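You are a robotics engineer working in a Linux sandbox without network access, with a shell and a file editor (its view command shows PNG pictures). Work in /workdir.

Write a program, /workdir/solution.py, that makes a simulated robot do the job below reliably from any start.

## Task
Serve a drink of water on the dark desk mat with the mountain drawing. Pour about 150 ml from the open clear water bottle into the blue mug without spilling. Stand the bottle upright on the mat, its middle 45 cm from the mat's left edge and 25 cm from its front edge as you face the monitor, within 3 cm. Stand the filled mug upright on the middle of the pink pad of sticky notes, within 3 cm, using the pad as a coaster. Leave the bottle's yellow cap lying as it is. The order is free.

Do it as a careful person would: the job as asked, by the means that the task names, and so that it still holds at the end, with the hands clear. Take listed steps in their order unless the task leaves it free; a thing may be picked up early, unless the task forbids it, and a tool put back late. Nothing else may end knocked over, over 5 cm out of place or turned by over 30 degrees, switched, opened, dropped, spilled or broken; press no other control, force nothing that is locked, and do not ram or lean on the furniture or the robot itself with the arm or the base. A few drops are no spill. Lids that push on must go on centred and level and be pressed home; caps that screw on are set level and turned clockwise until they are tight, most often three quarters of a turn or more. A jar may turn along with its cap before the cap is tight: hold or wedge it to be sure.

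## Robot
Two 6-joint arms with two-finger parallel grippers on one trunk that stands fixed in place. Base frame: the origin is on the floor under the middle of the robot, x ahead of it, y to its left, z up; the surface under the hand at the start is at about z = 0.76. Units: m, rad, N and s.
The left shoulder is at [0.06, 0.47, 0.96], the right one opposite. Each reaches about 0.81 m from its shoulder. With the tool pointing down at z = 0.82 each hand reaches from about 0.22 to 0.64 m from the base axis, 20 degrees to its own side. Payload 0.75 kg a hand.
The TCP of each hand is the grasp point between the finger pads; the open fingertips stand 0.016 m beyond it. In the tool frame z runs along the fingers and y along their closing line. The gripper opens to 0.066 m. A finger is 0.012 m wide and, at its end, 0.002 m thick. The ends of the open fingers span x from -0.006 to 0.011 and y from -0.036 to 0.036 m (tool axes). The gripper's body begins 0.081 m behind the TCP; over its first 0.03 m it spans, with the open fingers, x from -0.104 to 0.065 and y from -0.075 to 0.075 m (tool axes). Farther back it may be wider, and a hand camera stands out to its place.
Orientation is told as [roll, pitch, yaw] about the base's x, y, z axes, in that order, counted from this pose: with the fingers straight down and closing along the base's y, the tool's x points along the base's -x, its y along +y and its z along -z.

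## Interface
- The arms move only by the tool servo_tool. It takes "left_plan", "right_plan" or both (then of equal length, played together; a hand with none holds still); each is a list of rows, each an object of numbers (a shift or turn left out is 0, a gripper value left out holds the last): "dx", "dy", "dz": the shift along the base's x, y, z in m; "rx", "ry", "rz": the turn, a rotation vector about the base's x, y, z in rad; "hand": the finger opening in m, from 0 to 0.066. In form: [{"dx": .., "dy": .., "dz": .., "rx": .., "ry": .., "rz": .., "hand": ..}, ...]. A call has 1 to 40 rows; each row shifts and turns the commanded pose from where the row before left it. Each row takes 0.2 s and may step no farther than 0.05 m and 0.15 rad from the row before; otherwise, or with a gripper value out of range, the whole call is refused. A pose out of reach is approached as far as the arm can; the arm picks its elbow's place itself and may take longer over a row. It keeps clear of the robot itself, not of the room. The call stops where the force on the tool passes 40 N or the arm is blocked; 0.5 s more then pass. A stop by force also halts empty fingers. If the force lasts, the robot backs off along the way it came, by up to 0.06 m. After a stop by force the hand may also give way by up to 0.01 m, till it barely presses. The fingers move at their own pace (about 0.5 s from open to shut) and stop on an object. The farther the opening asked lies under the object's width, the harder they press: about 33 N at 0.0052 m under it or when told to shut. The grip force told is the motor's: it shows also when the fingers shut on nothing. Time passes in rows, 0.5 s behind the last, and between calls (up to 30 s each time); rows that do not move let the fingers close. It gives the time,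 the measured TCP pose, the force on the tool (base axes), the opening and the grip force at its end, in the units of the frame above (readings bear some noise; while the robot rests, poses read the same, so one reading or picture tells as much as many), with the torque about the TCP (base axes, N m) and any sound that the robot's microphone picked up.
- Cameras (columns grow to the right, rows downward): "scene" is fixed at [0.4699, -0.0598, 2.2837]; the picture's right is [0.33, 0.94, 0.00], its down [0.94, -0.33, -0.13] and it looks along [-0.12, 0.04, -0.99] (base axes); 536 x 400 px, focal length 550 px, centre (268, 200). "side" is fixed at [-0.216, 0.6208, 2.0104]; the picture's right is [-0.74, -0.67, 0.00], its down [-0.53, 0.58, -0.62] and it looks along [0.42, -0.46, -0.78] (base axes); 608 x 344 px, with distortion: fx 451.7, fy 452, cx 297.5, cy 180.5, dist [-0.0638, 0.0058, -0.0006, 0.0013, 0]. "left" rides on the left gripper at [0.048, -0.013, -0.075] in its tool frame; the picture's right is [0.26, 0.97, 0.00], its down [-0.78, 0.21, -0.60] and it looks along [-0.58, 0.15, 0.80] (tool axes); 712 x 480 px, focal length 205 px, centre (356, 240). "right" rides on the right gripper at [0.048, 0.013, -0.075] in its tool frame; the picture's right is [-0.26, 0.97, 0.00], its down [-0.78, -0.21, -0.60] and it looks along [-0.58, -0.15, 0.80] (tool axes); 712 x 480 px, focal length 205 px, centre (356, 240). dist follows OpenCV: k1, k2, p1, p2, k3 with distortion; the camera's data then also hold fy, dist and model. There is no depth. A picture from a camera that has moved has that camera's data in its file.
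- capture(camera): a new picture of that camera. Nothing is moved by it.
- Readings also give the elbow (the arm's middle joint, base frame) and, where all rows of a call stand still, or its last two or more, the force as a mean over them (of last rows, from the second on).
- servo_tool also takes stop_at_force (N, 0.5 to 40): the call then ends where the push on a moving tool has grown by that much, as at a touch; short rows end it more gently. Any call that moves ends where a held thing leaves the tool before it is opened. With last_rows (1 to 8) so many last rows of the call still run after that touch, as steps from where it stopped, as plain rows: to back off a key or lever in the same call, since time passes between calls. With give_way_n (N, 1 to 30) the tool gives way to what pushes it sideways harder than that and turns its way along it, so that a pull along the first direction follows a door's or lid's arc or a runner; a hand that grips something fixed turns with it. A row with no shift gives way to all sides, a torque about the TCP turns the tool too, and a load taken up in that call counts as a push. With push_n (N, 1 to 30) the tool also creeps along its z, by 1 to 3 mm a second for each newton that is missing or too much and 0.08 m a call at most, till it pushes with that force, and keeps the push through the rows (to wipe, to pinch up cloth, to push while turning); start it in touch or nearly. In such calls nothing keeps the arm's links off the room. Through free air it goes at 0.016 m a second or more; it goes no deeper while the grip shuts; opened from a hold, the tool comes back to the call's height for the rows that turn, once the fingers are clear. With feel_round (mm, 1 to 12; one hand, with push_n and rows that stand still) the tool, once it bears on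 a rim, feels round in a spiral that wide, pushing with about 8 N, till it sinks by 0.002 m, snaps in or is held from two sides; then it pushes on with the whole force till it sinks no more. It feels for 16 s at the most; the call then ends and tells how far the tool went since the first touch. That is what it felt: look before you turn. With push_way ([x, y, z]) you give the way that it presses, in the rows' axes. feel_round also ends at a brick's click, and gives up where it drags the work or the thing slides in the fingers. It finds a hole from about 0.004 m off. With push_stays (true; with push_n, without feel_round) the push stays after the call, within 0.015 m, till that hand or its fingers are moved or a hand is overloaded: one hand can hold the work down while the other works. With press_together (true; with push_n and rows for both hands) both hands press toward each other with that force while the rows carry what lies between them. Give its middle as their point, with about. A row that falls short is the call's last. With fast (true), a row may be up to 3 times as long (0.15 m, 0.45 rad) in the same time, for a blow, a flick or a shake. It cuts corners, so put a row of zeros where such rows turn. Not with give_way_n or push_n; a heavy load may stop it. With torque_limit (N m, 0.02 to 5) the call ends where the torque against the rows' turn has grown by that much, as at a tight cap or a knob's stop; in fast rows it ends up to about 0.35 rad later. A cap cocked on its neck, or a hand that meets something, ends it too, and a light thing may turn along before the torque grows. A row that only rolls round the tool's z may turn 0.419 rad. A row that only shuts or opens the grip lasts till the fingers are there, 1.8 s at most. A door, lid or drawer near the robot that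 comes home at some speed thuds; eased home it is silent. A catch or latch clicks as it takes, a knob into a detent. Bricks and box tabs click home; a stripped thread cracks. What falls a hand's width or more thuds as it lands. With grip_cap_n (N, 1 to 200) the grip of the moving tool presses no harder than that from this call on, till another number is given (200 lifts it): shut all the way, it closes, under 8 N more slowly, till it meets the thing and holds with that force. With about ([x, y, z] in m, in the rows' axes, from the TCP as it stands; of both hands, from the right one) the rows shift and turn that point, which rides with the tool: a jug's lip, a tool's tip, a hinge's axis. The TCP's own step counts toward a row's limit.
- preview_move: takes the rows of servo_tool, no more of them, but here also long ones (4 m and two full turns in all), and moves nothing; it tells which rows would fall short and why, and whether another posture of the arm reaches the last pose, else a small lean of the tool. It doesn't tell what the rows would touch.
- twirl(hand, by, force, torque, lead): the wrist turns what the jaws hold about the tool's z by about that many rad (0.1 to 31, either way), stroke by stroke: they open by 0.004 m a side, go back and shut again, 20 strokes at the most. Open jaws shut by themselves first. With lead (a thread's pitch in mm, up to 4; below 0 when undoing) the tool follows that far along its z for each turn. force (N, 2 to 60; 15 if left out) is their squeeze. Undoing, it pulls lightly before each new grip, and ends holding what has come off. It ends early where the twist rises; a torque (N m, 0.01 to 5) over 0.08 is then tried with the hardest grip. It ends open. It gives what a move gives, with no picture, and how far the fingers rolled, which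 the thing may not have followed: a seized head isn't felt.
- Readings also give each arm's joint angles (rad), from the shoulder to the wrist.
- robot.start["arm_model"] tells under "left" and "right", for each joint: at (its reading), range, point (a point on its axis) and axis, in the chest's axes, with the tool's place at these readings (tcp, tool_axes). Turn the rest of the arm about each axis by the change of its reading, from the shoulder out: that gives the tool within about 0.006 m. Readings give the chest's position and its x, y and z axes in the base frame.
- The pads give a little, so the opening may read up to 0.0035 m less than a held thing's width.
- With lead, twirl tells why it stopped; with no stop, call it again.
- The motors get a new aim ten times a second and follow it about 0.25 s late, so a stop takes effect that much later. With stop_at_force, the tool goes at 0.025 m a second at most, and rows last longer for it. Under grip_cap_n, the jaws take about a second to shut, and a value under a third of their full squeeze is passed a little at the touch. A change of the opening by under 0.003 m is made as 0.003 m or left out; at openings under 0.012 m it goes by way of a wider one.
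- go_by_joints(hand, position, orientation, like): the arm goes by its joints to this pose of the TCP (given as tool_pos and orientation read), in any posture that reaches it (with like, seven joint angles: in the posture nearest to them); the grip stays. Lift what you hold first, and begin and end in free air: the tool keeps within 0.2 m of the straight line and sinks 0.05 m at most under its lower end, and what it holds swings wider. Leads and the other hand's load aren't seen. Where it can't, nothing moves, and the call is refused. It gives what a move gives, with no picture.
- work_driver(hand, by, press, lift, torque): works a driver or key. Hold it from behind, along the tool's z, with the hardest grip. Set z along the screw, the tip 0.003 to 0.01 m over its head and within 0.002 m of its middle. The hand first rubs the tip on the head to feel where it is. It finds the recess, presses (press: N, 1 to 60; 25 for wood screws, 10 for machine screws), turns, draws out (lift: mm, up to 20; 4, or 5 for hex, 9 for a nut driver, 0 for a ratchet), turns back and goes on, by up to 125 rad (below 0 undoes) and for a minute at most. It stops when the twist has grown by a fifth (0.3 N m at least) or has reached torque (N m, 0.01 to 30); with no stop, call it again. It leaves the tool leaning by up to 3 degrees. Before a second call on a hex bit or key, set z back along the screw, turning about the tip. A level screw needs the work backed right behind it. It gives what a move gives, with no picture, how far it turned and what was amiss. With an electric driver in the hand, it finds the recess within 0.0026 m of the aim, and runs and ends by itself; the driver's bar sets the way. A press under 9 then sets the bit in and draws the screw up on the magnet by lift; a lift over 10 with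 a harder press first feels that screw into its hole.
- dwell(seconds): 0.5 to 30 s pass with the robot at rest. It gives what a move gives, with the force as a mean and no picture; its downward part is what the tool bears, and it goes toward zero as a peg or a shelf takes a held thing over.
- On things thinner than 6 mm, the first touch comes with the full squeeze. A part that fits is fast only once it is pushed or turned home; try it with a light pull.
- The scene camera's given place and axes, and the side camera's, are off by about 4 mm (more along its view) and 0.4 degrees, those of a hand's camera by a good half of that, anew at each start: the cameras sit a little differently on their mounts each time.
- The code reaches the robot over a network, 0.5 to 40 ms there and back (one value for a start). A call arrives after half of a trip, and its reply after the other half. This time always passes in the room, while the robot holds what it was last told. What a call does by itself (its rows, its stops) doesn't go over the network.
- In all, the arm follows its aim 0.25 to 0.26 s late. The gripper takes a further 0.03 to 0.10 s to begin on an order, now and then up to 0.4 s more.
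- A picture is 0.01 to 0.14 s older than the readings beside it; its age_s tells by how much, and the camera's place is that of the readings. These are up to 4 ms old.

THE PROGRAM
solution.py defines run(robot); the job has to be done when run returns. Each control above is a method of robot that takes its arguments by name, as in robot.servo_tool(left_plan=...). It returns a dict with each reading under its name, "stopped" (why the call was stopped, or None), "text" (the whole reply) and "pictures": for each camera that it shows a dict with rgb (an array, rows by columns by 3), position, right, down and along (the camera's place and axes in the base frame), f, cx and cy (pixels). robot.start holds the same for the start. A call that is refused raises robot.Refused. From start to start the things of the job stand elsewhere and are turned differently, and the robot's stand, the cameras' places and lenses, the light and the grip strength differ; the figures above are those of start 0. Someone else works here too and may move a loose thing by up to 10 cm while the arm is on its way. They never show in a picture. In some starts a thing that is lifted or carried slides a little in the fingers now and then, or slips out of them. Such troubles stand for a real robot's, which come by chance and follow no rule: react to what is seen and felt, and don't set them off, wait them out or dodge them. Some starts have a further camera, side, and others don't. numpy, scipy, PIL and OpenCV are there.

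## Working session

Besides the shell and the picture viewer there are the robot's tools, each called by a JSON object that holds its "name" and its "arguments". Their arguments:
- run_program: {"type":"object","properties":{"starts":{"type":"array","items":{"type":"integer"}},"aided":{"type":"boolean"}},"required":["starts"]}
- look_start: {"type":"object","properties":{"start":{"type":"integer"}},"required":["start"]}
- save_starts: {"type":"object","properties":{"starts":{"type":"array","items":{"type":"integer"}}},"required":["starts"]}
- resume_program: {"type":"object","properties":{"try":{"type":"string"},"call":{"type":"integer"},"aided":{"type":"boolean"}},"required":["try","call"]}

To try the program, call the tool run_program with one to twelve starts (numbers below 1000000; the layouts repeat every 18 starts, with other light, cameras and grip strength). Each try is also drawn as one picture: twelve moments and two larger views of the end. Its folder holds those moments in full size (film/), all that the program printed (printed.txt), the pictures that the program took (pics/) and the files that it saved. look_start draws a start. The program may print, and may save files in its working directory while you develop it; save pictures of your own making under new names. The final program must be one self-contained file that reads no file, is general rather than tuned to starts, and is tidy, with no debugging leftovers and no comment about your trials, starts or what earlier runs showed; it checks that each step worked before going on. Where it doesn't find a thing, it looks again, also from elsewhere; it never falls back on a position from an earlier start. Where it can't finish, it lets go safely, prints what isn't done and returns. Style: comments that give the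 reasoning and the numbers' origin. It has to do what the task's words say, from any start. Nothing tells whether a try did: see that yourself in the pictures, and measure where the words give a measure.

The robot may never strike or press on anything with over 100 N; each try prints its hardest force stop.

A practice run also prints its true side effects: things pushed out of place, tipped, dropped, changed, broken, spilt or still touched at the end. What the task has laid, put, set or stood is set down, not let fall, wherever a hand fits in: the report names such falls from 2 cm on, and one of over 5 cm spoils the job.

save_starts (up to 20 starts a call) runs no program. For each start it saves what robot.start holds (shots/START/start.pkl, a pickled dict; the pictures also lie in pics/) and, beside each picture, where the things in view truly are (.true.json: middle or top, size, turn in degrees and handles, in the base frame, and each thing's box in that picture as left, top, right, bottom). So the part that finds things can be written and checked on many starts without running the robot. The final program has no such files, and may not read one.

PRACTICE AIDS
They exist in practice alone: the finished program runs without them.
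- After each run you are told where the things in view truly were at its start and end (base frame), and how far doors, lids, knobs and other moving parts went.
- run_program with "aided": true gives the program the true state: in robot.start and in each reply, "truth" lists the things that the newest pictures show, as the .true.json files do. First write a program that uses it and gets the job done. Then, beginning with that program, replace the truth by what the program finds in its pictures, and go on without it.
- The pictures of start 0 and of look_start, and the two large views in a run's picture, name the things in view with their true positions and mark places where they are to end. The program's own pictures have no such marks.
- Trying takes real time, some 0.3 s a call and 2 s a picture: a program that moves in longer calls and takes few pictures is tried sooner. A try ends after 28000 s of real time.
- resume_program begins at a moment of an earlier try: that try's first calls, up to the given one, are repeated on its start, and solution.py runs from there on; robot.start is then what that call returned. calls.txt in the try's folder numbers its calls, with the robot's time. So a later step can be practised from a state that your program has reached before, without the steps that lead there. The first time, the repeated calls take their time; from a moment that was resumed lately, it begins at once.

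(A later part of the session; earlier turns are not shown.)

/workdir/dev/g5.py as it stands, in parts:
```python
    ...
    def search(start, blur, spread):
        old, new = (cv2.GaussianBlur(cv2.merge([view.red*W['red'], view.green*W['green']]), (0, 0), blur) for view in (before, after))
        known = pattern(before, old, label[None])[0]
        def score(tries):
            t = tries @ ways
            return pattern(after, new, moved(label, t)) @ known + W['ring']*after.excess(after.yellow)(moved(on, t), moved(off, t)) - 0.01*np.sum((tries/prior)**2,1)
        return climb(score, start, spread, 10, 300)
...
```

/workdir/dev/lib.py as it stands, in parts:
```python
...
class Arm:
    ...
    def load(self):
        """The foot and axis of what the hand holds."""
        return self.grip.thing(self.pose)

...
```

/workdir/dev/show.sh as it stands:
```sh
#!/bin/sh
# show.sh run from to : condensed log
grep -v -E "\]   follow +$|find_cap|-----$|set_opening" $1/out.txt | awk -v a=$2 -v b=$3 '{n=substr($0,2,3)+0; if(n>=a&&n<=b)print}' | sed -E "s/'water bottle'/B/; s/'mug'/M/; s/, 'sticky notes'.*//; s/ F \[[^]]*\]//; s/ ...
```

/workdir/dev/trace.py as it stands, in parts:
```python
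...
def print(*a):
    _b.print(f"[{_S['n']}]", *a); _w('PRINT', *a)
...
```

```bash
cd /workdir; for r in runs/020_*; do echo $r; grep -E "INJECT|check_load|PRINT|wall" $r/out.txt | sed -E 's/\[ *([0-9]+) +[0-9.]+\] +check_load (.)[a-z]* height ([0-9.]+) axis\(tool\) \[([^]]*)\] loose (.)[a-z]* foot.*tilt ([0-9.]+)/\1\2:\3\5/; s/\[ *([0-9]+) +[0-9.]+\] /\1 /' | cut -c1-70 | tr '\n' ' '; echo; grep -o "fit_held_bottle q [0-9.]*" $r/out.txt | awk '{print $3}' | sort -n | head -3 | tr '\n' ' '; echo; done; dev/show.sh runs/020_start1055 72 112 | grep -v -E "find_(pad|mug|bottle)|fit_rim|truth"
```

```text
runs/020_start1031
18m:75.5F (1.1s) 23m:76.5F (1.1s) 26m:75.4F (1.0s) 63b:89.5F (1.8s) 69b:89.5F (1.7s) 72b:89.5F (1.5s) 75b:90.0F (1.5s) 154b:89.7F (1.7s) 156b:89.4F (1.7s) 157 PRINT The mug holds 156 ml. 162b:89.4F (1.6s) 165b:89.6F (1.6s) 178 PRINT Done: the drink is served. 178 wall 672.7402102947235 cpu 38.878030143 {'wall_servo_tool': 477, ' 
1.66 1.68 2.08 
runs/020_start1033
18m:75.4F (1.1s) 23m:91.5F (1.1s) 27m:107.4T (1.2s) 69b:88.9F (1.7s) 75b:88.7F (1.8s) 78b:88.7F (1.8s) 81b:88.6F (1.8s) 162b:88.7F (1.5s) 164b:90.6F (1.7s) 165 PRINT The mug holds 154 ml. 170b:90.6F (1.7s) 173b:90.6F (1.8s) 176b:90.6F (1.6s) 191 PRINT Done: the drink is served. 191 wall 641.2998425960541 cpu 43.864941948 {'wall_servo_tool': 450, ' 
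1.53 1.56 1.76 
runs/020_start1047
18m:78.1F (1.0s) 23m:78.2F (1.0s) 26m:77.7F (1.2s) 64b:89.1F (1.4s) 70b:89.0F (1.6s) 73b:89.0F (1.7s) 76b:89.0F (1.6s) 79b:88.9F (1.6s) 152b:89.0F (1.4s) 154b:89.2F (1.6s) 155 PRINT The mug holds 147 ml. 160b:89.0F (1.6s) 175 PRINT Done: the drink is served. 175 wall 605.6518142223358 cpu 38.244973876 {'wall_servo_tool': 434, ' 
1.44 1.47 1.86 
runs/020_start1052
14 PRINT Setback: the mug is not where it was. 15 PRINT The mug now stands at [0.5 0. ]. 34m:78.6F (1.0s) 39m:79.3F (1.0s) 42m:78.9F (1.2s) 82b:88.5F (1.6s) 87b:88.5F (1.4s) 87 INJECT before 92b:119.9T (1.4s) 92 PRINT Setback: the bottle has slid in the fingers. 94b:119.9T (1.6s) 98b:120.2T (1.5s) 101b:120.1T (1.5s) 145b:88.6F (1.6s) 150b:88.6F (1.6s) 153b:88.5F (1.5s) 156b:88.4F (1.5s) 159b:89.2F (1.6s) 162b:89.1F (1.5s) 165b:89.2F (1.6s) 168b:89.0F (1.8s) 237b:91.5F (1.8s) 239b:91.5F (1.5s) 240 PRINT The mug holds 154 ml. 241 INJECT after 246b:91.6F (1.8s) 249b:93.7F (1.7s) 252b:93.9F (1.6s) 280m:77.9F (0.9s) 285m:77.6F (1.1s) 289m:79.5F (1.1s) 300 PRINT Done: the drink is served. 300 wall 905.8182275295258 cpu 85.977681774 {'wall_servo_tool': 615, ' 
1.80 1.82 1.83 
runs/020_start1053
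18m:74.9F (1.1s) 23m:75.2F (1.1s) 27m:75.0F (1.0s) 64b:89.7F (1.8s) 66 INJECT before 71b:90.4F (1.5s) 74b:90.3F (1.5s) 77b:90.2F (1.5s) 80b:90.1F (1.5s) 163b:90.0F (1.7s) 165b:91.2F (1.7s) 166 PRINT The mug holds 149 ml. 170b:91.0F (1.7s) 170 INJECT after 175b:91.4F (1.5s) 204m:75.3F (1.0s) 209m:76.2F (1.2s) 213m:75.6F (1.3s) 224 PRINT Done: the drink is served. 224 wall 750.5046570301056 cpu 48.407625467 {'wall_servo_tool': 531, ' 
1.35 1.37 1.58 
runs/020_start1054
32b:88.9F (1.7s) 35 INJECT before 40b:88.8F (1.8s) 43b:88.6F (1.6s) 46b:88.7F (1.6s) 49b:88.8F (1.7s) 52b:88.6F (1.6s) 55b:88.7F (1.4s) 58b:88.6F (1.5s) 61b:91.9F (1.5s) 132b:93.5F (1.6s) 134b:93.1F (1.7s) 135 PRINT The mug holds 152 ml. 136 INJECT after 141b:93.2F (1.6s) 144b:93.3F (1.6s) 147b:93.3F (1.7s) 150b:93.3F (1.7s) 177m:100.4T (1.1s) 178 PRINT Setback: the mug has slid in the fingers. 180m:100.5T (1.1s) 184m:100.3T (1.0s) 205m:76.1F (1.1s) 210m:76.1F (1.1s) 213m:77.1F (1.2s) 217m:78.8F (1.1s) 230 PRINT Done: the drink is served. 230 wall 767.457603931427 cpu 58.638828152 {'wall_servo_tool': 521, 'w 
1.76 1.79 1.84 
runs/020_start1055
18m:75.3F (1.0s) 23m:75.3F (1.0s) 26m:75.1F (1.1s) 29m:74.7F (1.6s) 32m:73.1F (1.2s) 70b:90.3F (1.7s) 76b:90.2F (1.5s) 76 INJECT before 81b:147.0T (1.6s) 81 PRINT Setback: the bottle has slid in the fingers. 83b:147.0T (1.5s) 84 PRINT Setback: there is no way for the right hand. 86b:146.4T (1.4s) 90b:146.1T (1.4s) 90 PRINT Setback: there is no way for the right hand. 92b:146.3T (1.5s) 95b:146.4T (1.6s) 98b:146.4T (1.6s) 101b:146.4T (1.4s) 104b:146.7T (1.5s) 104 PRINT Setback: there is no way for the right hand. 106b:146.7T (1.7s) 109b:146.8T (1.8s) 112b:146.7T (1.6s) 115b:146.8T (1.8s) 118b:146.4T (1.6s) 121b:146.4T (1.6s) 124b:146.4T (1.6s) 127b:146.3T (1.7s) 130b:146.3T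 (1.8s) 133b:146.5T (1.6s) 136b:146.3T (1.6s) 139b:146.5T (1.4s) 142b:146.5T (1.4s) 172 PRINT Setback: the bottle is not where it was. 200b:89.8F (1.8s) 206b:89.8F (1.8s) 209b:89.7F (1.6s) 212b:89.6F (1.6s) 215b:89.7F (1.6s) 298b:89.7F (1.6s) 300b:89.6F (1.6s) 301 PRINT The mug holds 156 ml. 305b:89.6F (1.9s) 305 INJECT after 310b:90.1F (1.8s) 313b:90.1F (1.7s) 316b:90.1F (1.7s) 319b:90.1F (1.8s) 322b:90.1F (1.7s) 335 PRINT Done: the drink is served. 335 wall 945.626734495163 cpu 133.815948956 {'wall_servo_tool': 577, ' 
1.51 1.52 1.52 
runs/020_start1056
18m:86.9F (1.2s) 23m:90.8F (1.1s) 26m:85.6F (1.1s) 29m:80.9F (1.1s) 67b:117.2T (1.7s) 69 PRINT Setback: the bottle has slid in the fingers. 71b:117.3T (1.6s) 72 INJECT before 77b:117.5T (1.6s) 113b:90.6F (1.4s) 119b:90.3F (1.7s) 122b:90.6F (1.7s) 125b:90.1F (1.6s) 128b:90.2F (1.6s) 131b:90.1F (1.5s) 214b:90.2F (1.7s) 216b:90.0F (1.6s) 217 PRINT The mug holds 152 ml. 222b:90.9F (1.7s) 222 INJECT after 227b:91.4F (1.6s) 230b:91.3F (1.8s) 245 PRINT Done: the drink is served. 245 wall 775.2927751541138 cpu 65.696723637 {'wall_servo_tool': 515, ' 
1.44 1.45 1.68 
runs/020_start1057
18m:75.8F (1.1s) 23m:75.6F (1.1s) 26m:75.4F (1.2s) 65b:90.3F (1.7s) 71b:90.2F (1.8s) 71 INJECT before 76b:90.8F (1.7s) 79b:90.7F (1.6s) 82b:90.7F (1.7s) 157b:90.4F (1.5s) 159b:90.9F (1.5s) 160 PRINT The mug holds 149 ml. 161 INJECT after 166b:90.6F (1.7s) 169b:90.6F (1.8s) 183 PRINT Done: the drink is served. 183 wall 634.2786900997162 cpu 41.473872972 {'wall_servo_tool': 439, ' 
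1.33 1.34 1.61 
[ 72 84.8] locate span 3 [ 0.2 -4.2 -0.8] [-0.4 -0.1 -0.2] (0.3s)
[ 72 84.8] correct left offs [-1.7 -1.3 -1.8 2.8 -0.3 -2.4] q [-65.8 53.1 66.4 1.1 47.5 -5. ] 
[ 73 88.4] follow load [474.9 14.5 802.5] tilt 0.3 
[ 73 88.4] move right to [473.9 19.2 893.3] err(tool) [ 0.1 -1. 1.3] rot [-0.1 -0.1 -0.3] w 0.0578 sl [ 2. 16. 7. 5. 5. 5.] 
[ 73 88.4] plan_route room [40.1 32.3] min 32.3 len 213.8 (0.7s)
[ 74 90.5] follow load [462.5 -45.8 809.8] tilt 0.5 
[ 74 90.5] move right to [462.1 -42.9 892.9] err(tool) [-7.5 -0.4 0.2] rot [-0.1 -0.5 0. ] w 0.0578 sl [ 2. 16. 7. 5. 5. 5.] 
[ 76 90.5] fit_held_bottle q 2.05 foot [88.3 -0.6 19.4] axis [-55.1 -0.2 -15.7] (1.4s)
[ 76 90.5] check_load bottle height 90.2 axis(tool) [-55.1 -0.2 -15.7] loose False foot [462.5 -45.5 809.8] tilt 0.6 (1.5s)
[ 76 90.5] plan_route room [39.9 32.3] min 32.3 len 151.8 (0.7s)
[ 76 90.5] INJECT before
[ 77 95] TEXT ['stopped in row 3 (right hand): the held thing left the tool; the commanded pose is now the measured one'] stopped in row 3 (right hand): the held thing le
[ 79 97.5] follow load [451.2 -92.1 810.6] tilt 1.2 
[ 79 97.5] move right to [449.6 -92.2 898.5] err(tool) [-3.5 -0.7 3.6] rot [-0.3 -0.7 0. ] w 0.0562 sl [ 2. 16. 7. 5. 5. 5.] 
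[ 81 97.5] fit_held_bottle q 1.66 foot [119.6 6.3 85.8] axis [-44.1 -3.5 -36.4] (1.6s)
[ 81 97.5] check_load bottle height 147.0 axis(tool) [-44.1 -3.5 -36.4] loose True foot [467.2 -37.7 763.4] tilt 25.0 (1.6s)
[ 81 97.5] PRINT Setback: the bottle has slid in the fingers.
[ 83 97.5] fit_held_bottle q 1.66 foot [119.4 6.3 86.1] axis [-44. -3.5 -36.5] (1.5s)
[ 83 97.5] check_load bottle height 147.0 axis(tool) [-44. -3.5 -36.5] loose True foot [467.3 -37.3 763.5] tilt 25.2 (1.5s)
[ 83 97.5] plan_route NONE 
[ 83 97.5] plan_route NONE 
[ 83 97.5] plan_route NONE 
[ 83 97.5] plan_route NONE 
[ 83 97.5] plan_route NONE 
[ 83 97.5] plan_route NONE 
[ 83 97.5] plan_route NONE 
[ 83 97.5] plan_route room [36.9 39.8] min 34.8 len 158.7 (0.7s)
[ 84 105.2] follow load [460.6 -47.3 774.2] tilt 2.5 
[ 84 105.2] move right to [468.6 -27.2 940. ] err(tool) [18.2 2.4 8. ] rot [-0.6 2.4 0. ] w 0.0560 sl [ 2. 16. 7. 5. 5. 5.] 
[ 84 105.2] plan_route NONE (1.4s)
[ 84 105.2] PRINT Setback: there is no way for the right hand.
[ 86 105.2] fit_held_bottle q 1.59 foot [113.1 0.9 93.5] axis [-41.3 -1. -39.7] (1.4s)
[ 86 105.2] check_load bottle height 146.4 axis(tool) [-41.3 -1. -39.7] loose True foot [469.3 -40.4 774.2] tilt 2.7 (1.4s)
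[ 86 105.2] plan_route NONE 
[ 86 105.2] plan_route NONE 
[ 86 105.2] plan_route room [24.9 2.9] min 2.9 len 103.9 (0.7s)
[ 87 110] follow load [467.3 -40.3 791. ] tilt 0.3 
[ 87 110] move right to [472. -29.7 939.4] err(tool) [1.4 1.8 1.5] rot [0.2 0.3 0.3] w 0.0560 sl [ 3. 16. 7. 5. 5. 5.] 
[ 87 110] plan_route room [35.1 2.9] min 2.9 len 99.9 (0.7s)
[ 88 113.7] follow load [ 451.5 -110.1 792. ] tilt 0.9 
[ 88 113.7] move right to [454.9 -99.1 938.3] err(tool) [-1.2 -1.5 1.4] rot [ 0.5 0.3 -0.6] w 0.0560 sl [ 3. 16. 7. 5. 5. 5.] 
[ 90 113.7] fit_held_bottle q 1.53 foot [113.2 4.2 93.1] axis [-41.3 -2.5 -39.6] (1.4s)
[ 90 113.7] check_load bottle height 146.1 axis(tool) [-41.3 -2.5 -39.6] loose True foot [ 448.9 -108.1 792.2] tilt 0.9 (1.4s)
[ 90 113.7] plan_route NONE 
[ 90 113.7] PRINT Setback: there is no way for the right hand.
[ 92 113.7] fit_held_bottle q 1.54 foot [113.7 1.3 92.9] axis [-41.5 -1.2 -39.5] (1.5s)
[ 92 113.7] check_load bottle height 146.3 axis(tool) [-41.5 -1.2 -39.5] loose True foot [ 450.6 -110.4 792.1] tilt 1.0 (1.5s)
[ 92 113.7] plan_route NONE 
[ 92 113.7] plan_route room [1.8 2.7] min 1.8 len 71.1 (0.7s)
[ 92 113.7] plan_route room [1.8 2.7] min 1.8 len 71.1 (0.7s)
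[ 93 119.2] follow load [ 449.1 -109.9 792.5] tilt 0.8 
[ 93 119.2] move right to [ 448.9 -137.2 938.8] err(tool) [-12.5 35.1 11.8] rot [-21.9 -0.6 -21.3] w 0.0560 sl [ 3. 16. 7. 5. 5. 5.] 
[ 95 119.2] fit_held_bottle q 1.53 foot [113.9 1.6 92.6] axis [-41.6 -1.3 -39.4] (1.6s)
[ 95 119.2] check_load bottle height 146.4 axis(tool) [-41.6 -1.3 -39.4] loose True foot [ 448.7 -110. 792.5] tilt 0.8 (1.6s)
[ 95 119.2] plan_route room [2. 2.7] min 2.0 len 67.1 (0.7s)
[ 96 122.5] follow load [ 448.3 -110.3 792.8] tilt 0.8 
[ 96 122.5] move right to [ 435.9 -134.7 939. ] err(tool) [-20.5 28.5 20.4] rot [-21.2 -0.4 -20.7] w 0.0560 sl [ 3. 16. 7. 5. 5. 5.] 
[ 98 122.5] fit_held_bottle q 1.53 foot [113.9 1.6 92.6] axis [-41.6 -1.3 -39.4] (1.6s)
[ 98 122.5] check_load bottle height 146.4 axis(tool) [-41.6 -1.3 -39.4] loose True foot [ 448.3 -110.3 792.8] tilt 0.8 (1.6s)
[ 98 122.5] plan_route room [2. 2.7] min 2.0 len 65.9 (0.7s)
[ 99 125.7] follow load [ 448.4 -109.9 793.1] tilt 0.7 
[ 99 125.7] move right to [ 437.6 -134.4 939.2] err(tool) [-19.6 28.6 19.2] rot [-20.9 -0.5 -20.3] w 0.0560 sl [ 3. 16. 7. 5. 5. 5.] 
[101 125.7] fit_held_bottle q 1.52 foot [113.7 1.4 92.8] axis [-41.5 -1.3 -39.4] (1.4s)
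[101 125.7] check_load bottle height 146.4 axis(tool) [-41.5 -1.3 -39.4] loose True foot [ 448.7 -109.9 793.1] tilt 0.7 (1.4s)
[101 125.7] plan_route room [2. 2.6] min 2.0 len 67.4 (0.7s)
[102 128.8] follow load [ 448.5 -110. 793.6] tilt 0.7 
[102 128.8] move right to [ 438.3 -134.8 939.3] err(tool) [-19.3 29.1 18.4] rot [-20.9 -0.5 -20.3] w 0.0560 sl [ 3. 16. 7. 5. 5. 5.] 
[104 128.8] fit_held_bottle q 1.53 foot [113.8 4.5 93.1] axis [-41.5 -2.7 -39.4] (1.5s)
[104 128.8] check_load bottle height 146.7 axis(tool) [-41.5 -2.7 -39.4] loose True foot [ 446.4 -107.7 793.1] tilt 1.2 (1.5s)
[104 128.8] plan_route NONE 
[104 128.8] PRINT Setback: there is no way for the right hand.
[106 128.8] fit_held_bottle q 1.52 foot [113.7 4.4 93.2] axis [-41.5 -2.6 -39.4] (1.7s)
[106 128.8] check_load bottle height 146.7 axis(tool) [-41.5 -2.6 -39.4] loose True foot [ 446.5 -107.7 793.2] tilt 1.2 (1.7s)
[106 128.8] plan_route room [1.9 2. ] min 1.9 len 58.5 (0.7s)
[106 128.8] plan_route room [1.9 2. ] min 1.9 len 58.5 (0.7s)
[107 134.4] follow load [ 446.3 -107.8 794.4] tilt 1.2 
[107 134.4] move right to [ 457.7 -127.9 939.7] err(tool) [-5.9 27.9 2.8] rot [-21. -0.7 -19.5] w 0.0560 sl [ 3. 16. 7. 5. 5. 5.] 
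[109 134.4] fit_held_bottle q 1.53 foot [113.8 4.5 93.3] axis [-41.5 -2.7 -39.4] (1.8s)
[109 134.4] check_load bottle height 146.8 axis(tool) [-41.5 -2.7 -39.4] loose True foot [ 446.3 -107.7 794.3] tilt 1.2 (1.8s)
[109 134.4] plan_route room [2.6 1.7] min 1.7 len 66.5 (0.7s)
[110 137.8] follow load [ 446.7 -107.4 794.8] tilt 1.2 
[110 137.8] move right to [ 451.3 -126.8 940.4] err(tool) [-10.1 24.9 7.4] rot [-20.4 -0.8 -18.9] w 0.0560 sl [ 3. 16. 7. 5. 5. 5.] 
[112 137.8] fit_held_bottle q 1.53 foot [113.9 4.6 93.1] axis [-41.5 -2.7 -39.4] (1.6s)
[112 137.8] check_load bottle height 146.7 axis(tool) [-41.5 -2.7 -39.4] loose True foot [ 446.6 -107.5 794.9] tilt 1.2 (1.6s)
[112 137.8] plan_route room [1.4 1.8] min 1.4 len 52.3 (0.7s)
```

```bash
cd /workdir; dev/show.sh runs/020_start1055 138 176 | grep -v -E "find_(pad|mug)|fit_rim|plan_route" | cut -c1-150; echo; dev/show.sh runs/020_start1054 168 196 | grep -v -E "find_(pad|mug|bottle)|plan_route|locate|correct" | cut -c1-150; grep -n "force" runs/020_start1054/out.txt | cut -c1-250
```

```text
[138 167.3] truth {B: ([450, -104, 919], 10), M: ([296, -76, 821], 0)
[139 167.3] truth {B: ([449, -103, 919], 10), M: ([296, -76, 821], 0)
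[139 167.3] fit_held_bottle q 1.53 foot [113.4 0.8 93.4] axis [-41.4 -0.9 -39.6] (1.4s)
[139 167.3] check_load bottle height 146.5 axis(tool) [-41.4 -0.9 -39.6] loose True foot [ 444.3 -105.6 797.5] tilt 1.4 (1.4s)
[140 170.3] follow load [ 443.2 -105.4 797.9] tilt 1.4 
[140 170.3] move right to [ 456.5 -102.7 939.5] err(tool) [-1.2 4.5 -6.1] rot [-19.9 -0.5 -17.2] w 0.0560 sl [ 3. 16. 7. 5. 5. 5.] 
[141 170.3] truth {B: ([449, -103, 920], 10), M: ([296, -76, 821], 0)
[142 170.3] truth {B: ([449, -103, 920], 10), M: ([296, -76, 821], 0)
[142 170.3] fit_held_bottle q 1.53 foot [113.5 0.8 93.4] axis [-41.4 -1. -39.6] (1.4s)
[142 170.3] check_load bottle height 146.5 axis(tool) [-41.4 -1. -39.6] loose True foot [ 443.2 -105.4 797.9] tilt 1.4 (1.4s)
[143 175.4] follow load [ 456.3 -118.3 795.8] tilt 1.7 
[143 175.4] move right to [ 456.5 -102.7 918.5] err(tool) [-19.2 -13.3 -14.2] rot [-18.6 -1.2 -15.7] w 0.0560 sl [ 3. 16. 7. 5. 5. 5.] 
[144 176.1] follow load [ 456. -122.6 790.6] tilt 1.5 
[145 176.8] follow load [ 456.5 -122.4 789.1] tilt 1.8 
[146 177.6] follow load [ 458.6 -121.9 789.6] tilt 2.1 
[147 178.3] follow load [ 459. -121.7 787.7] tilt 2.3 
[148 179] follow load [ 459.1 -121.8 782.4] tilt 2.2 
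[149 179.7] follow load [ 458.5 -121.2 778.4] tilt 2.2 
[150 180.4] follow load [ 457. -120.4 775.3] tilt 2.4 
[151 181.2] follow load [ 457. -120.6 771.4] tilt 2.3 
[152 181.9] follow load [ 456.6 -121.2 767. ] tilt 2.2 
[153 182.6] follow load [ 457.9 -123.4 762.5] tilt 1.9 
[154 183.3] follow load [ 458.1 -122.7 759.1] tilt 1.9 
[155 184] follow load [ 458.3 -121.6 755.4] tilt 2.0 
[156 184.8] follow load [ 461. -125. 751.8] tilt 2.3 
[157 185.5] follow load [ 455. -129.7 751.2] tilt 0.8 
[159 187.7] move right to [ 456.2 -123.4 923. ] err(tool) [ 4.8 -0.1 2.7] rot [-0. 0.7 1. ] w 0.0659 sl [ 3. 16. 7. 5. 5. 5.] 
[160 189.2] move right to [ 404.9 -171. 923. ] err(tool) [-5.1 -1.6 -3.4] rot [ 0.2 -0.5 -1.3] w 0.0659 sl [ 3. 16. 7. 5. 5. 5.] 
[161 190.7] move right to [ 370. -610. 1060.] err(tool) [ 133.8 413.2 -139.8] rot [-61.5 37.6 -26. ] w 0.0659 sl [ 3. 16. 7. 5. 5. 5.] 
[162 195.4] move left to [ 240. 550. 1060.] err(tool) [ -3.1 -3.8 -13.8] rot [ 0.9 -1.6 0.1] w 0.0658 sl [ 2. 16. 7. 4. 3. 4.] 
[163 195.4] truth {B: ([476, -107, 870], 0), M: ([296, -76, 821], 0)
[163 195.4] find_handle 87.0 
[163 195.4] find_bottle [ 472. -109.7 763. ] q 0.29 
[164 197] move right to [ 370. -610. 1060.] err(tool) [ 133.9 412.3 -141. ] rot [-61.7 37.7 -26.2] w 0.0659 sl [ 3. 16. 7. 5. 5. 5.] 
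[164 197] serve az 53.1 watch [285.4 -60. 964.9] [-61.9 60. 0. ]
[165 200.8] move left to [273.5 101.4 994. ] err(tool) [6.4 1.9 2.5] rot [-1.3 1. -0.4] w 0.0658 sl [ 2. 16. 7. 4. 3. 4.] 
[166 200.8] truth {B: ([476, -107, 870], 0), M: ([296, -76, 821], 0)
[166 200.8] find_bottle [ 472. -109.7 763. ] q 0.28 
[167 200.8] truth {B: ([476, -107, 870], 0), M: ([296, -76, 821], 0)
[167 200.8] locate span 3 [-5.5 2.8 -1.4] [0.2 0.3 0.1] (0.4s)
[167 200.8] correct left offs [-2.2 -0.6 -0.6 2.9 -0.3 -3.1] q [-60. 79.8 96.7 2.4 52.8 -9. ] 
[168 203.2] move left to [285.4 -60. 964.9] err(tool) [1.9 1.3 5.4] rot [ 0.5 0.3 -0.1] w 0.0658 sl [ 2. 16. 7. 4. 3. 4.] 
[169 203.2] truth {B: ([476, -107, 870], 0), M: ([296, -76, 821], 0)
[169 203.2] locate span 3 [6.1 1.8 0.9] [ 0.2 -0.3 0.2] (0.3s)
[169 203.2] correct left offs [-1.6 -0.7 -1. 2.9 -0. -2.5] q [-65.4 53.1 66.6 0.3 47.2 -4.3] 
[170 205] move right to [ 388. -215.4 902. ] err(tool) [-39.9 13.1 32.9] rot [ 7.4 29.3 3. ] w 0.0659 sl [ 3. 16. 7. 5. 5. 5.] 
[171 205] truth {B: ([476, -107, 870], 0), M: ([296, -76, 821], 0)
[171 205] find_bottle [ 472. -109.7 763. ] q 0.27 
[172 205] truth {B: ([476, -107, 870], 0), M: ([296, -76, 821], 0)
[172 205] fit_bottle foot [ 439. -132.8 751.9] dlabel [ -5.8 -0.4 -18.3] lean [17.3 14.5] q 0.78 (1.4s)
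[172 205] PRINT Setback: the bottle is not where it was.
[173 205] truth {B: ([476, -107, 870], 0), M: ([296, -76, 821], 0)
[173 205] find_bottle [ 472. -109.7 763. ] q 0.28 
[174 208.4] move right to [ 370. -610. 1060.] err(tool) [ 131.5 409.7 -140.4] rot [-61.4 37.8 -26.1] w 0.0659 sl [ 3. 16. 7. 5. 5. 5.] 
[175 213.1] move left to [ 240. 550. 1060.] err(tool) [ -2.3 -3.7 -10.3] rot [ 0.9 -1.1 0.3] w 0.0658 sl [ 2. 16. 7. 4. 3. 4.] 
[176 213.1] truth {B: ([476, -107, 870], 0), M: ([296, -76, 821], 0)
[176 213.1] find_handle 87.0 
[176 213.1] find_bottle [ 472. -109.7 763. ] q 0.29 

[168 153.8] truth {B: ([463, -53, 870], 0), M: ([302, 194, 811], 0)
[168 153.8] fit_rim [289.4 182.2 763. ] q 0.85 
[169 153.8] truth {B: ([463, -53, 870], 0), M: ([302, 194, 811], 0)
[170 156.4] move left to [252.9 186.4 931. ] err(tool) [1.6 0.4 1.6] rot [ 0.3 0.2 -0.1] w 0.0300 sl [ 2. 16. 7. 5. 5. 5.] 
[171 156.4] truth {B: ([463, -53, 870], 0), M: ([302, 194, 811], 0)
[171 156.4] fit_rim [289.9 181.4 763. ] q 0.86 
[171 156.4] fit_rim [289.9 181.4 763. ] q 0.86 
[172 158.3] move left to [253.4 185.5 876. ] err(tool) [-0.9 -0.6 0.4] rot [0. 0. 0.3] w 0.0300 sl [ 2. 16. 7. 5. 5. 5.] 
[173 158.3] truth {B: ([463, -53, 870], 0), M: ([302, 194, 811], 0)
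[173 158.3] fit_rim [290.3 180.9 763. ] q 0.73 
[173 158.3] fit_rim [290.3 180.9 763. ] q 0.74 
[174 159.9] move left to [253.7 185.1 841. ] err(tool) [-0.6 -0.8 -0.2] rot [-0. -0.2 0.1] w 0.0300 sl [ 2. 16. 7. 5. 5. 5.] 
[175 160.9] take left width 0.0065 foot(tool) [37.3 37.7 68.4] 
[176 162.2] follow load [288.4 182.4 791.3] tilt 0.7 
[176 162.2] move left to [252.9 184.4 871. ] err(tool) [ 1.3 -1.3 0.9] rot [0.5 0.5 0. ] w 0.0043 sl [ 2. 16. 7. 5. 5. 5.] 
[177 162.2] truth {B: ([463, -53, 870], 0), M: ([299, 194, 813], 4)
[177 162.2] fit_mug foot [280.8 180.7 766.8] dlabel [ -1.7 -0.1 -24.7] lean [4.1 0.5] q 0.96 
[177 162.2] fit_mug foot [280.7 180.4 766.8] dlabel [ -1.6 -0.3 -11.7] lean [4.1 0.7] q 0.96 
[177 162.2] fit_mug foot [280.8 180.4 766.8] dlabel [-1.4 -0.4 3.3] lean [4.1 0.7] q 0.96 
[177 162.2] check_load mug height 100.4 axis(tool) [-25.8 3.4 -51.1] loose True foot [280.8 180.4 766.8] tilt 4.2 (1.1s)
[178 162.2] truth {B: ([463, -53, 870], 0), M: ([299, 194, 813], 4)
[178 162.2] PRINT Setback: the mug has slid in the fingers.
[179 162.2] truth {B: ([463, -53, 870], 0), M: ([299, 194, 813], 4)
[180 162.2] truth {B: ([463, -53, 870], 0), M: ([299, 194, 813], 4)
[180 162.2] fit_mug foot [280.6 180.7 766.9] dlabel [-0. 0.3 -0.3] lean [4.3 0.5] q 0.97 
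[180 162.2] fit_mug foot [280.6 180.6 766.9] dlabel [ 0.9 0.4 12.7] lean [4.3 0.6] q 0.97 
[180 162.2] fit_mug foot [281.9 169.8 736.6] dlabel [-3.3 0.2 -3.1] lean [0.1 7.2] q 0.53 
[180 162.2] check_load mug height 100.5 axis(tool) [-25.8 3.7 -51. ] loose True foot [280.6 180.6 766.9] tilt 4.3 (1.1s)
[181 166.3] follow load [281.7 181.7 790.3] tilt 0.2 
[181 166.3] move left to [243.9 184.1 893.5] err(tool) [2.2 0.8 2. ] rot [0.1 0.2 0.1] w 0.0041 sl [ 2. 16. 7. 5. 5. 5.] 
[182 167.1] follow load [277.8 179.6 793.5] tilt 0.2 
[182 167.1] move left to [244. 185.1 893.5] err(tool) [-1.3 -2.3 -0.2] rot [ 0.2 -0.1 0. ] w 0.0041 sl [ 2. 16. 8. 5. 4. 7.] 
[183 167.1] truth {B: ([463, -53, 870], 0), M: ([293, 193, 841], 1)
[184 167.1] truth {B: ([463, -53, 870], 0), M: ([293, 193, 841], 1)
[184 167.1] fit_mug foot [277.2 180.4 794.2] dlabel [-0. 0.3 0.1] lean [ 0.3 -0.3] q 1.03 
[184 167.1] fit_mug foot [277.1 180.4 794.2] dlabel [ 0. 0.3 13.1] lean [ 0.4 -0.3] q 1.03 
[184 167.1] fit_mug foot [278.7 165.8 767.5] dlabel [-1.4 2.7 -0.2] lean [-1.5 10.6] q 0.59 
[184 167.1] check_load mug height 100.3 axis(tool) [-26. 3.9 -50.9] loose True foot [277.1 180.4 794.2] tilt 0.5 (1.0s)
[185 169.4] follow load [282.2 182.7 774.3] tilt 0.3 
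[185 169.4] move left to [244. 184.8 872.3] err(tool) [ 0.9 1. -2.8] rot [-0.4 0.1 -0.2] w 0.0041 sl [ 2. 16. 8. 5. 4. 7.] 
[186 170.3] follow load [278.3 179.8 770.2] tilt 0.0 
[186 170.3] move left to [244. 184.8 872.3] err(tool) [ 0. -2.3 1.9] rot [ 0.2 -0. 0.4] w 0.0041 sl [ 1. 16. 8. 5. 4. 7.] 
[187 171] follow load [278.2 179.3 767.7] tilt 0.2 
[188 171.7] follow load [277.2 178.7 764.9] tilt 0.5 
[189 172.5] follow load [277.6 176.9 764.9] tilt 0.8 
[190 173.2] follow load [278.3 173.8 765.6] tilt 1.3 
[192 176.5] move left to [241.4 180.6 933. ] err(tool) [5.9 3.6 5.3] rot [-0.6 1.1 -0.2] w 0.0300 sl [ 1. 16. 8. 5. 4. 7.] 
[193 179.9] move left to [ 240. 550. 1060.] err(tool) [-0.2 -2.9 -1.4] rot [ 0.5 -0.3 1.1] w 0.0300 sl [ 1. 16. 8. 5. 4. 7.] 
[194 179.9] truth {B: ([463, -53, 870], 0), M: ([294, 191, 811], 0)
[194 179.9] fit_rim [278.6 179.2 763. ] q 0.84 
[194 179.9] find_handle 81.0 
[194 179.9] carry_mug left pitch 62.0 side 1.0 az -113.1->-77.4 to [350.7 -85.6 773. ] merit 13.4
[195 182.5] move left to [242.4 335.1 983.2] err(tool) [ 2.2 0.6 -1.8] rot [-0.1 0. -0.7] w 0.0300 sl [ 1. 16. 8. 5. 4. 7.] 
[196 182.5] truth {B: ([463, -53, 870], 0), M: ([294, 191, 811], 0)
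[196 182.5] fit_rim [278.6 179.2 763. ] q 0.84 
811:[222  209.0]   TEXT ['stopped in row 1 (left hand): the force on the tool passed its limit at 40 N (the readings are from after the stop); the commanded pose is now the measured one'] stopped in row 1 (left hand): the force on the tool passed its
```

```bash
cd /workdir/dev; cat > w9.py <<'EOF'
from held import *
L=pickle.load(open('/workdir/runs/020_start1055/log.pkl','rb'))
np.set_printoptions(precision=2,suppress=True,linewidth=220)
for e in L:
    if e['kind']=='servo_tool' and 'right_plan' in e['kw'] and e['n'] in (79,84,87,88,93,96,99,107,140,143,144,157,159,160,161,164,170,174,177,178,179,180,181,182,183,184,185):
        rows=e['kw']['right_plan']; d=np.array([[r.get(k,0) for k in('dx','dy','dz','rx','ry','rz')] for r in rows]); r=e['r']
        print(e['n'],len(rows),'sum',d.sum(0),'|rot| %.2f'%np.linalg.norm(d[:,3:],axis=1).sum(),'q',np.array(r['right_joint angles']),'pos',r['right_tool_pos'],'t',r['t'])
for e in L:
    if e['kind']=='follow' and e['n'] in (93,161,170): print(e['n'],np.degrees(e['want'][[0,len(e['want'])//2,-1]]).round(),np.degrees(e['got']).round())
EOF
python w9.py; grep -E "^\[ *(8[0-9]|9[0-3]|17[0-9]|18[0-9]) .*(correct right|TEXT|move right)" ../runs/020_start1055/out.txt | cut -c1-200; sed -n '93p;161p' ../runs/020_start1055/calls.txt | cut -c1-300
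```

```text
79 4 sum [-0.01 -0.05 -0.01 -0.01  0.01 -0.08] |rot| 0.09 q [ 0.56  0.51  0.    1.98 -0.81 -0.79  0.49] pos [0.4677, -0.0956, 0.9014] t 97.5
84 14 sum [ 0.02  0.07  0.03 -0.4   0.13 -0.02] |rot| 0.42 q [ 0.71  0.49  0.    1.56 -2.3  -0.37  2.03] pos [0.4837, -0.0357, 0.9302] t 105.2
87 3 sum [ 0.01  0.    0.02 -0.01  0.05 -0.  ] |rot| 0.05 q [ 0.7   0.5   0.    1.47 -2.46 -0.47  2.23] pos [0.4883, -0.0321, 0.9474] t 110.0
88 12 sum [-0.02 -0.07  0.02  0.04 -0.01 -0.34] |rot| 0.45 q [ 0.72  0.29  0.    1.79 -3.02 -0.21  2.99] pos [0.4723, -0.0994, 0.9497] t 113.7
93 13 sum [-0.01 -0.04 -0.01  0.02  0.05 -0.51] |rot| 0.66 q [ 0.72  0.29  0.    1.8  -3.02 -0.21  2.99] pos [0.4709, -0.0994, 0.9502] t 119.2
96 13 sum [-0.03 -0.03 -0.01  0.01  0.05 -0.48] |rot| 0.63 q [ 0.72  0.29  0.    1.8  -3.02 -0.21  2.99] pos [0.4705, -0.0997, 0.9505] t 122.5
99 13 sum [-0.02 -0.03 -0.01  0.02  0.05 -0.48] |rot| 0.64 q [ 0.72  0.29  0.    1.8  -3.02 -0.2   2.99] pos [0.4704, -0.0996, 0.9508] t 125.7
107 13 sum [-0.   -0.02 -0.01  0.01  0.05 -0.47] |rot| 0.66 q [ 0.73  0.28  0.    1.8  -3.02 -0.2   2.99] pos [0.47, -0.1, 0.9525] t 134.4
140 13 sum [-0.    0.01 -0.02 -0.02  0.06 -0.43] |rot| 0.60 q [ 0.73  0.27  0.    1.82 -3.02 -0.2   3.04] pos [0.4666, -0.1, 0.9561] t 170.3
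143 15 sum [-0.    0.   -0.03 -0.02  0.02 -0.43] |rot| 0.44 q [ 0.69  0.27  0.    1.84 -3.01 -0.16  3.03] pos [0.4784, -0.1152, 0.9541] t 175.4
144 1 sum [-0.   -0.   -0.01 -0.    0.   -0.  ] |rot| 0.00 q [ 0.69  0.27  0.    1.86 -3.   -0.14  3.01] pos [0.4772, -0.1188, 0.9489] t 176.1
157 1 sum [-0.01 -0.   -0.01 -0.04  0.06  0.01] |rot| 0.07 q [ 0.69  0.33  0.    1.91 -2.87 -0.03  2.86] pos [0.4763, -0.1237, 0.9088] t 185.5
159 5 sum [ 0.    0.    0.06  0.03 -0.03  0.01] |rot| 0.04 q [ 0.69  0.28  0.    1.88 -3.01 -0.16  3.03] pos [0.4704, -0.1251, 0.9288] t 187.7
160 5 sum [-0.05 -0.05  0.   -0.01 -0.02 -0.  ] |rot| 0.02 q [ 0.68  0.07  0.    2.15 -2.88 -0.08  2.86] pos [0.4219, -0.1717, 0.9402] t 189.2
161 23 sum [-0.05 -0.45  0.11 -0.23 -0.58 -1.19] |rot| 1.95 q [ 0.68  0.06  0.    2.16 -2.95 -0.08  2.97] pos [0.421, -0.174, 0.9424] t 190.7
164 19 sum [-0.05 -0.44  0.13 -0.01 -0.66 -1.16] |rot| 1.48 q [ 0.68  0.06  0.    2.16 -2.95 -0.08  2.97] pos [0.4196, -0.1743, 0.9424] t 197.0
170 8 sum [-0.02 -0.05 -0.04  0.35 -0.27  0.17] |rot| 0.75 q [ 0.68  0.05  0.    2.16 -2.88 -0.08  2.87] pos [0.4193, -0.175, 0.9432] t 205.0
174 22 sum [-0.04 -0.45  0.13 -0.28 -0.64 -1.2 ] |rot| 1.96 q [ 0.68  0.05  0.    2.17 -2.96 -0.09  2.97] pos [0.4191, -0.1769, 0.9448] t 208.4
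177 22 sum [-0.05 -0.44  0.12 -0.26 -0.64 -1.16] |rot| 1.95 q [ 0.68  0.04  0.    2.16 -2.96 -0.09  2.98] pos [0.4185, -0.1768, 0.9465] t 214.8
183 9 sum [-0.02 -0.05 -0.05  0.36 -0.26  0.17] |rot| 0.92 q [ 0.44  0.2   0.    2.54 -0.5  -0.96  0.19] pos [0.3992, -0.223, 0.9158] t 224.6
93 [[  42.   62.   92.  175.  -12. -174.]
 [  47.   64.   94.  130.  -22. -115.]
 [  49.   64.   95.  124.  -29. -102.]] [  42.   62.   92. -173.  -12.  171.]
161 [[  42.   77.  113.  148.   -7. -143.]
 [  52.   89.  114.  120.  -60.  -77.]
 [ -26.  108.  145.   -1.  -34.    2.]] [  39.   75.  112. -169.   -4.  170.]
170 [[  36.   75.  113. -120.   -7.  116.]
 [  26.   73.  120.  -65.  -27.   47.]
 [  26.   64.  134.  -28.  -56.   11.]] [  39.   76.  113. -164.   -4.  163.]
[ 84  105.2]   move right to [468.6 -27.2 940. ] err(tool) [18.2  2.4  8. ] rot [-0.6  2.4  0. ] w 0.0560 F [-15.4, -12.7, -2.0] sl [ 2. 16.  7.  5.  5.  5.] 
[ 87  110.0]   move right to [472.  -29.7 939.4] err(tool) [1.4 1.8 1.5] rot [0.2 0.3 0.3] w 0.0560 F [-15.9, -12.3, -4.5] sl [ 3. 16.  7.  5.  5.  5.] 
[ 88  113.7]   move right to [454.9 -99.1 938.3] err(tool) [-1.2 -1.5  1.4] rot [ 0.5  0.3 -0.6] w 0.0560 F [17.0, 11.8, -5.5] sl [ 3. 16.  7.  5.  5.  5.] 
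[ 93  119.2]   move right to [ 448.9 -137.2  938.8] err(tool) [-12.5  35.1  11.8] rot [-21.9  -0.6 -21.3] w 0.0560 F [13.5, 12.3, -5.5] sl [ 3. 16.  7.  5.  5.  5.] 
[170  205.0]   move right to [ 388.  -215.4  902. ] err(tool) [-39.9  13.1  32.9] rot [ 7.4 29.3  3. ] w 0.0659 F [9.3, 7.9, -2.0] sl [ 3. 16.  7.  5.  5.  5.] 
[174  208.4]   move right to [ 370. -610. 1060.] err(tool) [ 131.5  409.7 -140.4] rot [-61.4  37.8 -26.1] w 0.0659 F [16.6, -11.4, -14.2] sl [ 3. 16.  7.  5.  5.  5.] 
[177  214.8]   move right to [ 370. -610. 1060.] err(tool) [ 129.8  409.5 -141. ] rot [-61.4  37.7 -26.1] w 0.0659 F [17.3, -12.9, -14.8] sl [ 3. 16.  7.  5.  5.  5.] 
[183  224.6]   move right to [ 388.  -215.4  902. ] err(tool) [-13.9   0.   -5.6] rot [ 0.  -1.3 -1.1] w 0.0659 F [4.8, 1.1, 7.1] sl [ 3. 16.  7.  5.  5.  5.] 
[185  224.6]   correct right offs [ 1.4  1.   0.7 -1.1 -0.1  0.3] q [ 25.4  67.2 134.3 -28.4 -54.9  10.9] 
[186  228.1]   move right to [ 428.7 -164.8  856.5] err(tool) [ 1.5  0.6 -2.5] rot [ 0.1 -0.5  0. ] w 0.0659 F [-9.1, -6.6, 7.7] sl [ 3. 16.  7.  5.  5.  5.] 
[187  228.1]   correct right offs [ 1.2 -0.9  0.9 -0.5 -3.7 -1.1] q [ 30.6  48.3 121.2 -20.5 -59.1   6.2] 
[188  230.6]   move right to [ 445.6 -143.7  853. ] err(tool) [ 2.2 -1.4 -0.3] rot [0.1 0.3 0.6] w 0.0659 F [-9.7, -7.6, 6.7] sl [ 3. 16.  7.  5.  5.  5.] 
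[189  230.6]   correct right offs [ 1.1 -0.4  1.  -0.7 -3.1 -1. ] q [ 32.1  47.7 114.8 -20.6 -51.    9.4] 
93 119.2 s servo_tool
161 190.7 s servo_tool
```

```bash
cd /workdir; python - <<'EOF'
import glob,re,numpy as np
E=[]
for f in sorted(glob.glob('runs/0[0-2]*/out.txt')):
    if f.split('/')[1][:3]<'009' or '014_' in f: continue
    for l in open(f):
        m=re.search(r'^\[ *(\d+).*move (\w+) to .*err\(tool\) \[([^]]*)\] rot \[([^]]*)\]',l)
        if m: E.append((np.linalg.norm([float(x) for x in m[3].split()]),np.linalg.norm([float(x) for x in m[4].split()]),f.split('/')[1],m[1]))
E=[e for e in E if '1055' not in e[2]]
print(len(E)); print([(round(e[0]),e[2][-8:],e[3]) for e in sorted(E)[-10:]]); print([(round(e[1],1),e[2][-8:],e[3]) for e in sorted(E,key=lambda e:e[1])[-10:]])
EOF
dev/show.sh runs/020_start1056 15 34 | grep -E "truth|check_load|move" | cut -c1-130
```

```text
3403
[(25, 'tart1031', '246'), (26, 'tart1031', '104'), (27, 'tart1028', '109'), (27, '_start34', '160'), (27, 'tart1031', '121'), (28, 'tart1031', '31'), (29, 'tart1035', '18'), (29, 'tart1031', '198'), (30, 'tart1028', '33'), (50, 'tart1023', '258')]
[(np.float64(3.1), 'tart1031', '198'), (np.float64(3.1), 'tart1052', '95'), (np.float64(3.2), '_start48', '117'), (np.float64(3.3), 'tart1031', '52'), (np.float64(3.3), 'tart1012', '121'), (np.float64(3.3), 'tart1028', '33'), (np.float64(3.3), 'tart1020', '125'), (np.float64(3.4), 'tart1033', '121'), (np.float64(3.7), '_start40', '128'), (np.float64(3.9), 'tart1052', '90')]
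[ 15 18.8] move left to [380.8 210.4 841. ] err(tool) [ 1.5 -0.8 0.3] rot [-0. -0.1 0.2] w 0.0299 sl [ 2. 16. 7. 5. 5. 5.] 
[ 17 21.1] move left to [380. 212. 869.5] err(tool) [ 2.2 -0.9 3.1] rot [ 0.2 0.9 -0.4] w 0.0104 sl [ 2. 16. 7. 5. 5. 5.] 
[ 18 21.1] truth {B: ([306, -158, 870], 0), M: ([356, 219, 819], 14)
[ 18 21.1] check_load mug height 86.9 axis(tool) [-10.1 -14.9 -54.4] loose False foot [364.5 202.6 771.9] tilt 15.2 (1.2s)
[ 19 21.1] truth {B: ([306, -158, 870], 0), M: ([348, 213, 826], 1)
[ 20 24.8] move left to [401.3 221.2 889.9] err(tool) [-1.9 -0.2 -0.2] rot [-0.3 -0.6 -0.1] w 0.0036 sl [ 2. 16. 7. 5. 5. 5.] 
[ 21 26.7] move left to [383.1 127.6 890.3] err(tool) [2.2 2.5 0.6] rot [-0.2 0.4 -0.2] w 0.0036 sl [ 2. 16. 7. 5. 5. 5.] 
[ 22 26.7] truth {B: ([306, -158, 870], 0), M: ([343, 130, 854], 16)
[ 23 26.7] truth {B: ([306, -158, 870], 0), M: ([343, 130, 854], 16)
[ 23 26.7] check_load mug height 90.8 axis(tool) [-13.7 0.3 -55.6] loose False foot [329.2 104.5 809.9] tilt 15.5 (1.1s)
[ 24 30] move left to [363.2 38.3 890.6] err(tool) [0.9 1.1 2.9] rot [-0.1 0.4 0.2] w 0.0036 sl [ 2. 16. 7. 5. 5. 5.] 
[ 25 30] truth {B: ([306, -158, 870], 0), M: ([326, 41, 848], 8)
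[ 26 30] truth {B: ([306, -158, 870], 0), M: ([327, 41, 848], 8)
[ 26 30] check_load mug height 85.6 axis(tool) [-12.2 0.3 -56. ] loose False foot [319.3 18.4 807. ] tilt 7.2 (1.1s)
[ 27 33.3] move left to [341.9 -55.9 888.6] err(tool) [-0.6 0.4 3.7] rot [-0. 0.2 0.2] w 0.0036 sl [ 2. 16. 7. 5. 5. 5.] 
[ 28 33.3] truth {B: ([306, -158, 870], 0), M: ([310, -49, 841], 2)
[ 29 33.3] truth {B: ([306, -158, 870], 0), M: ([310, -49, 840], 2)
[ 29 33.3] check_load mug height 80.9 axis(tool) [-10.7 0.1 -56.3] loose False foot [307.7 -69.7 802.3] tilt 1.1 (1.1s)
[ 30 35.7] move left to [342.1 -57.4 862.9] err(tool) [-3.4 -1. -4.3] rot [-0.1 -1.2 -0.1] w 0.0036 sl [ 2. 16. 7. 5. 5. 5.] 
[ 31 36.4] move left to [342.1 -57.4 862.9] err(tool) [-0. -1.1 -2.1] rot [0.2 0.2 0.1] w 0.0036 sl [ 2. 16. 7. 5. 2. 4.] 
```

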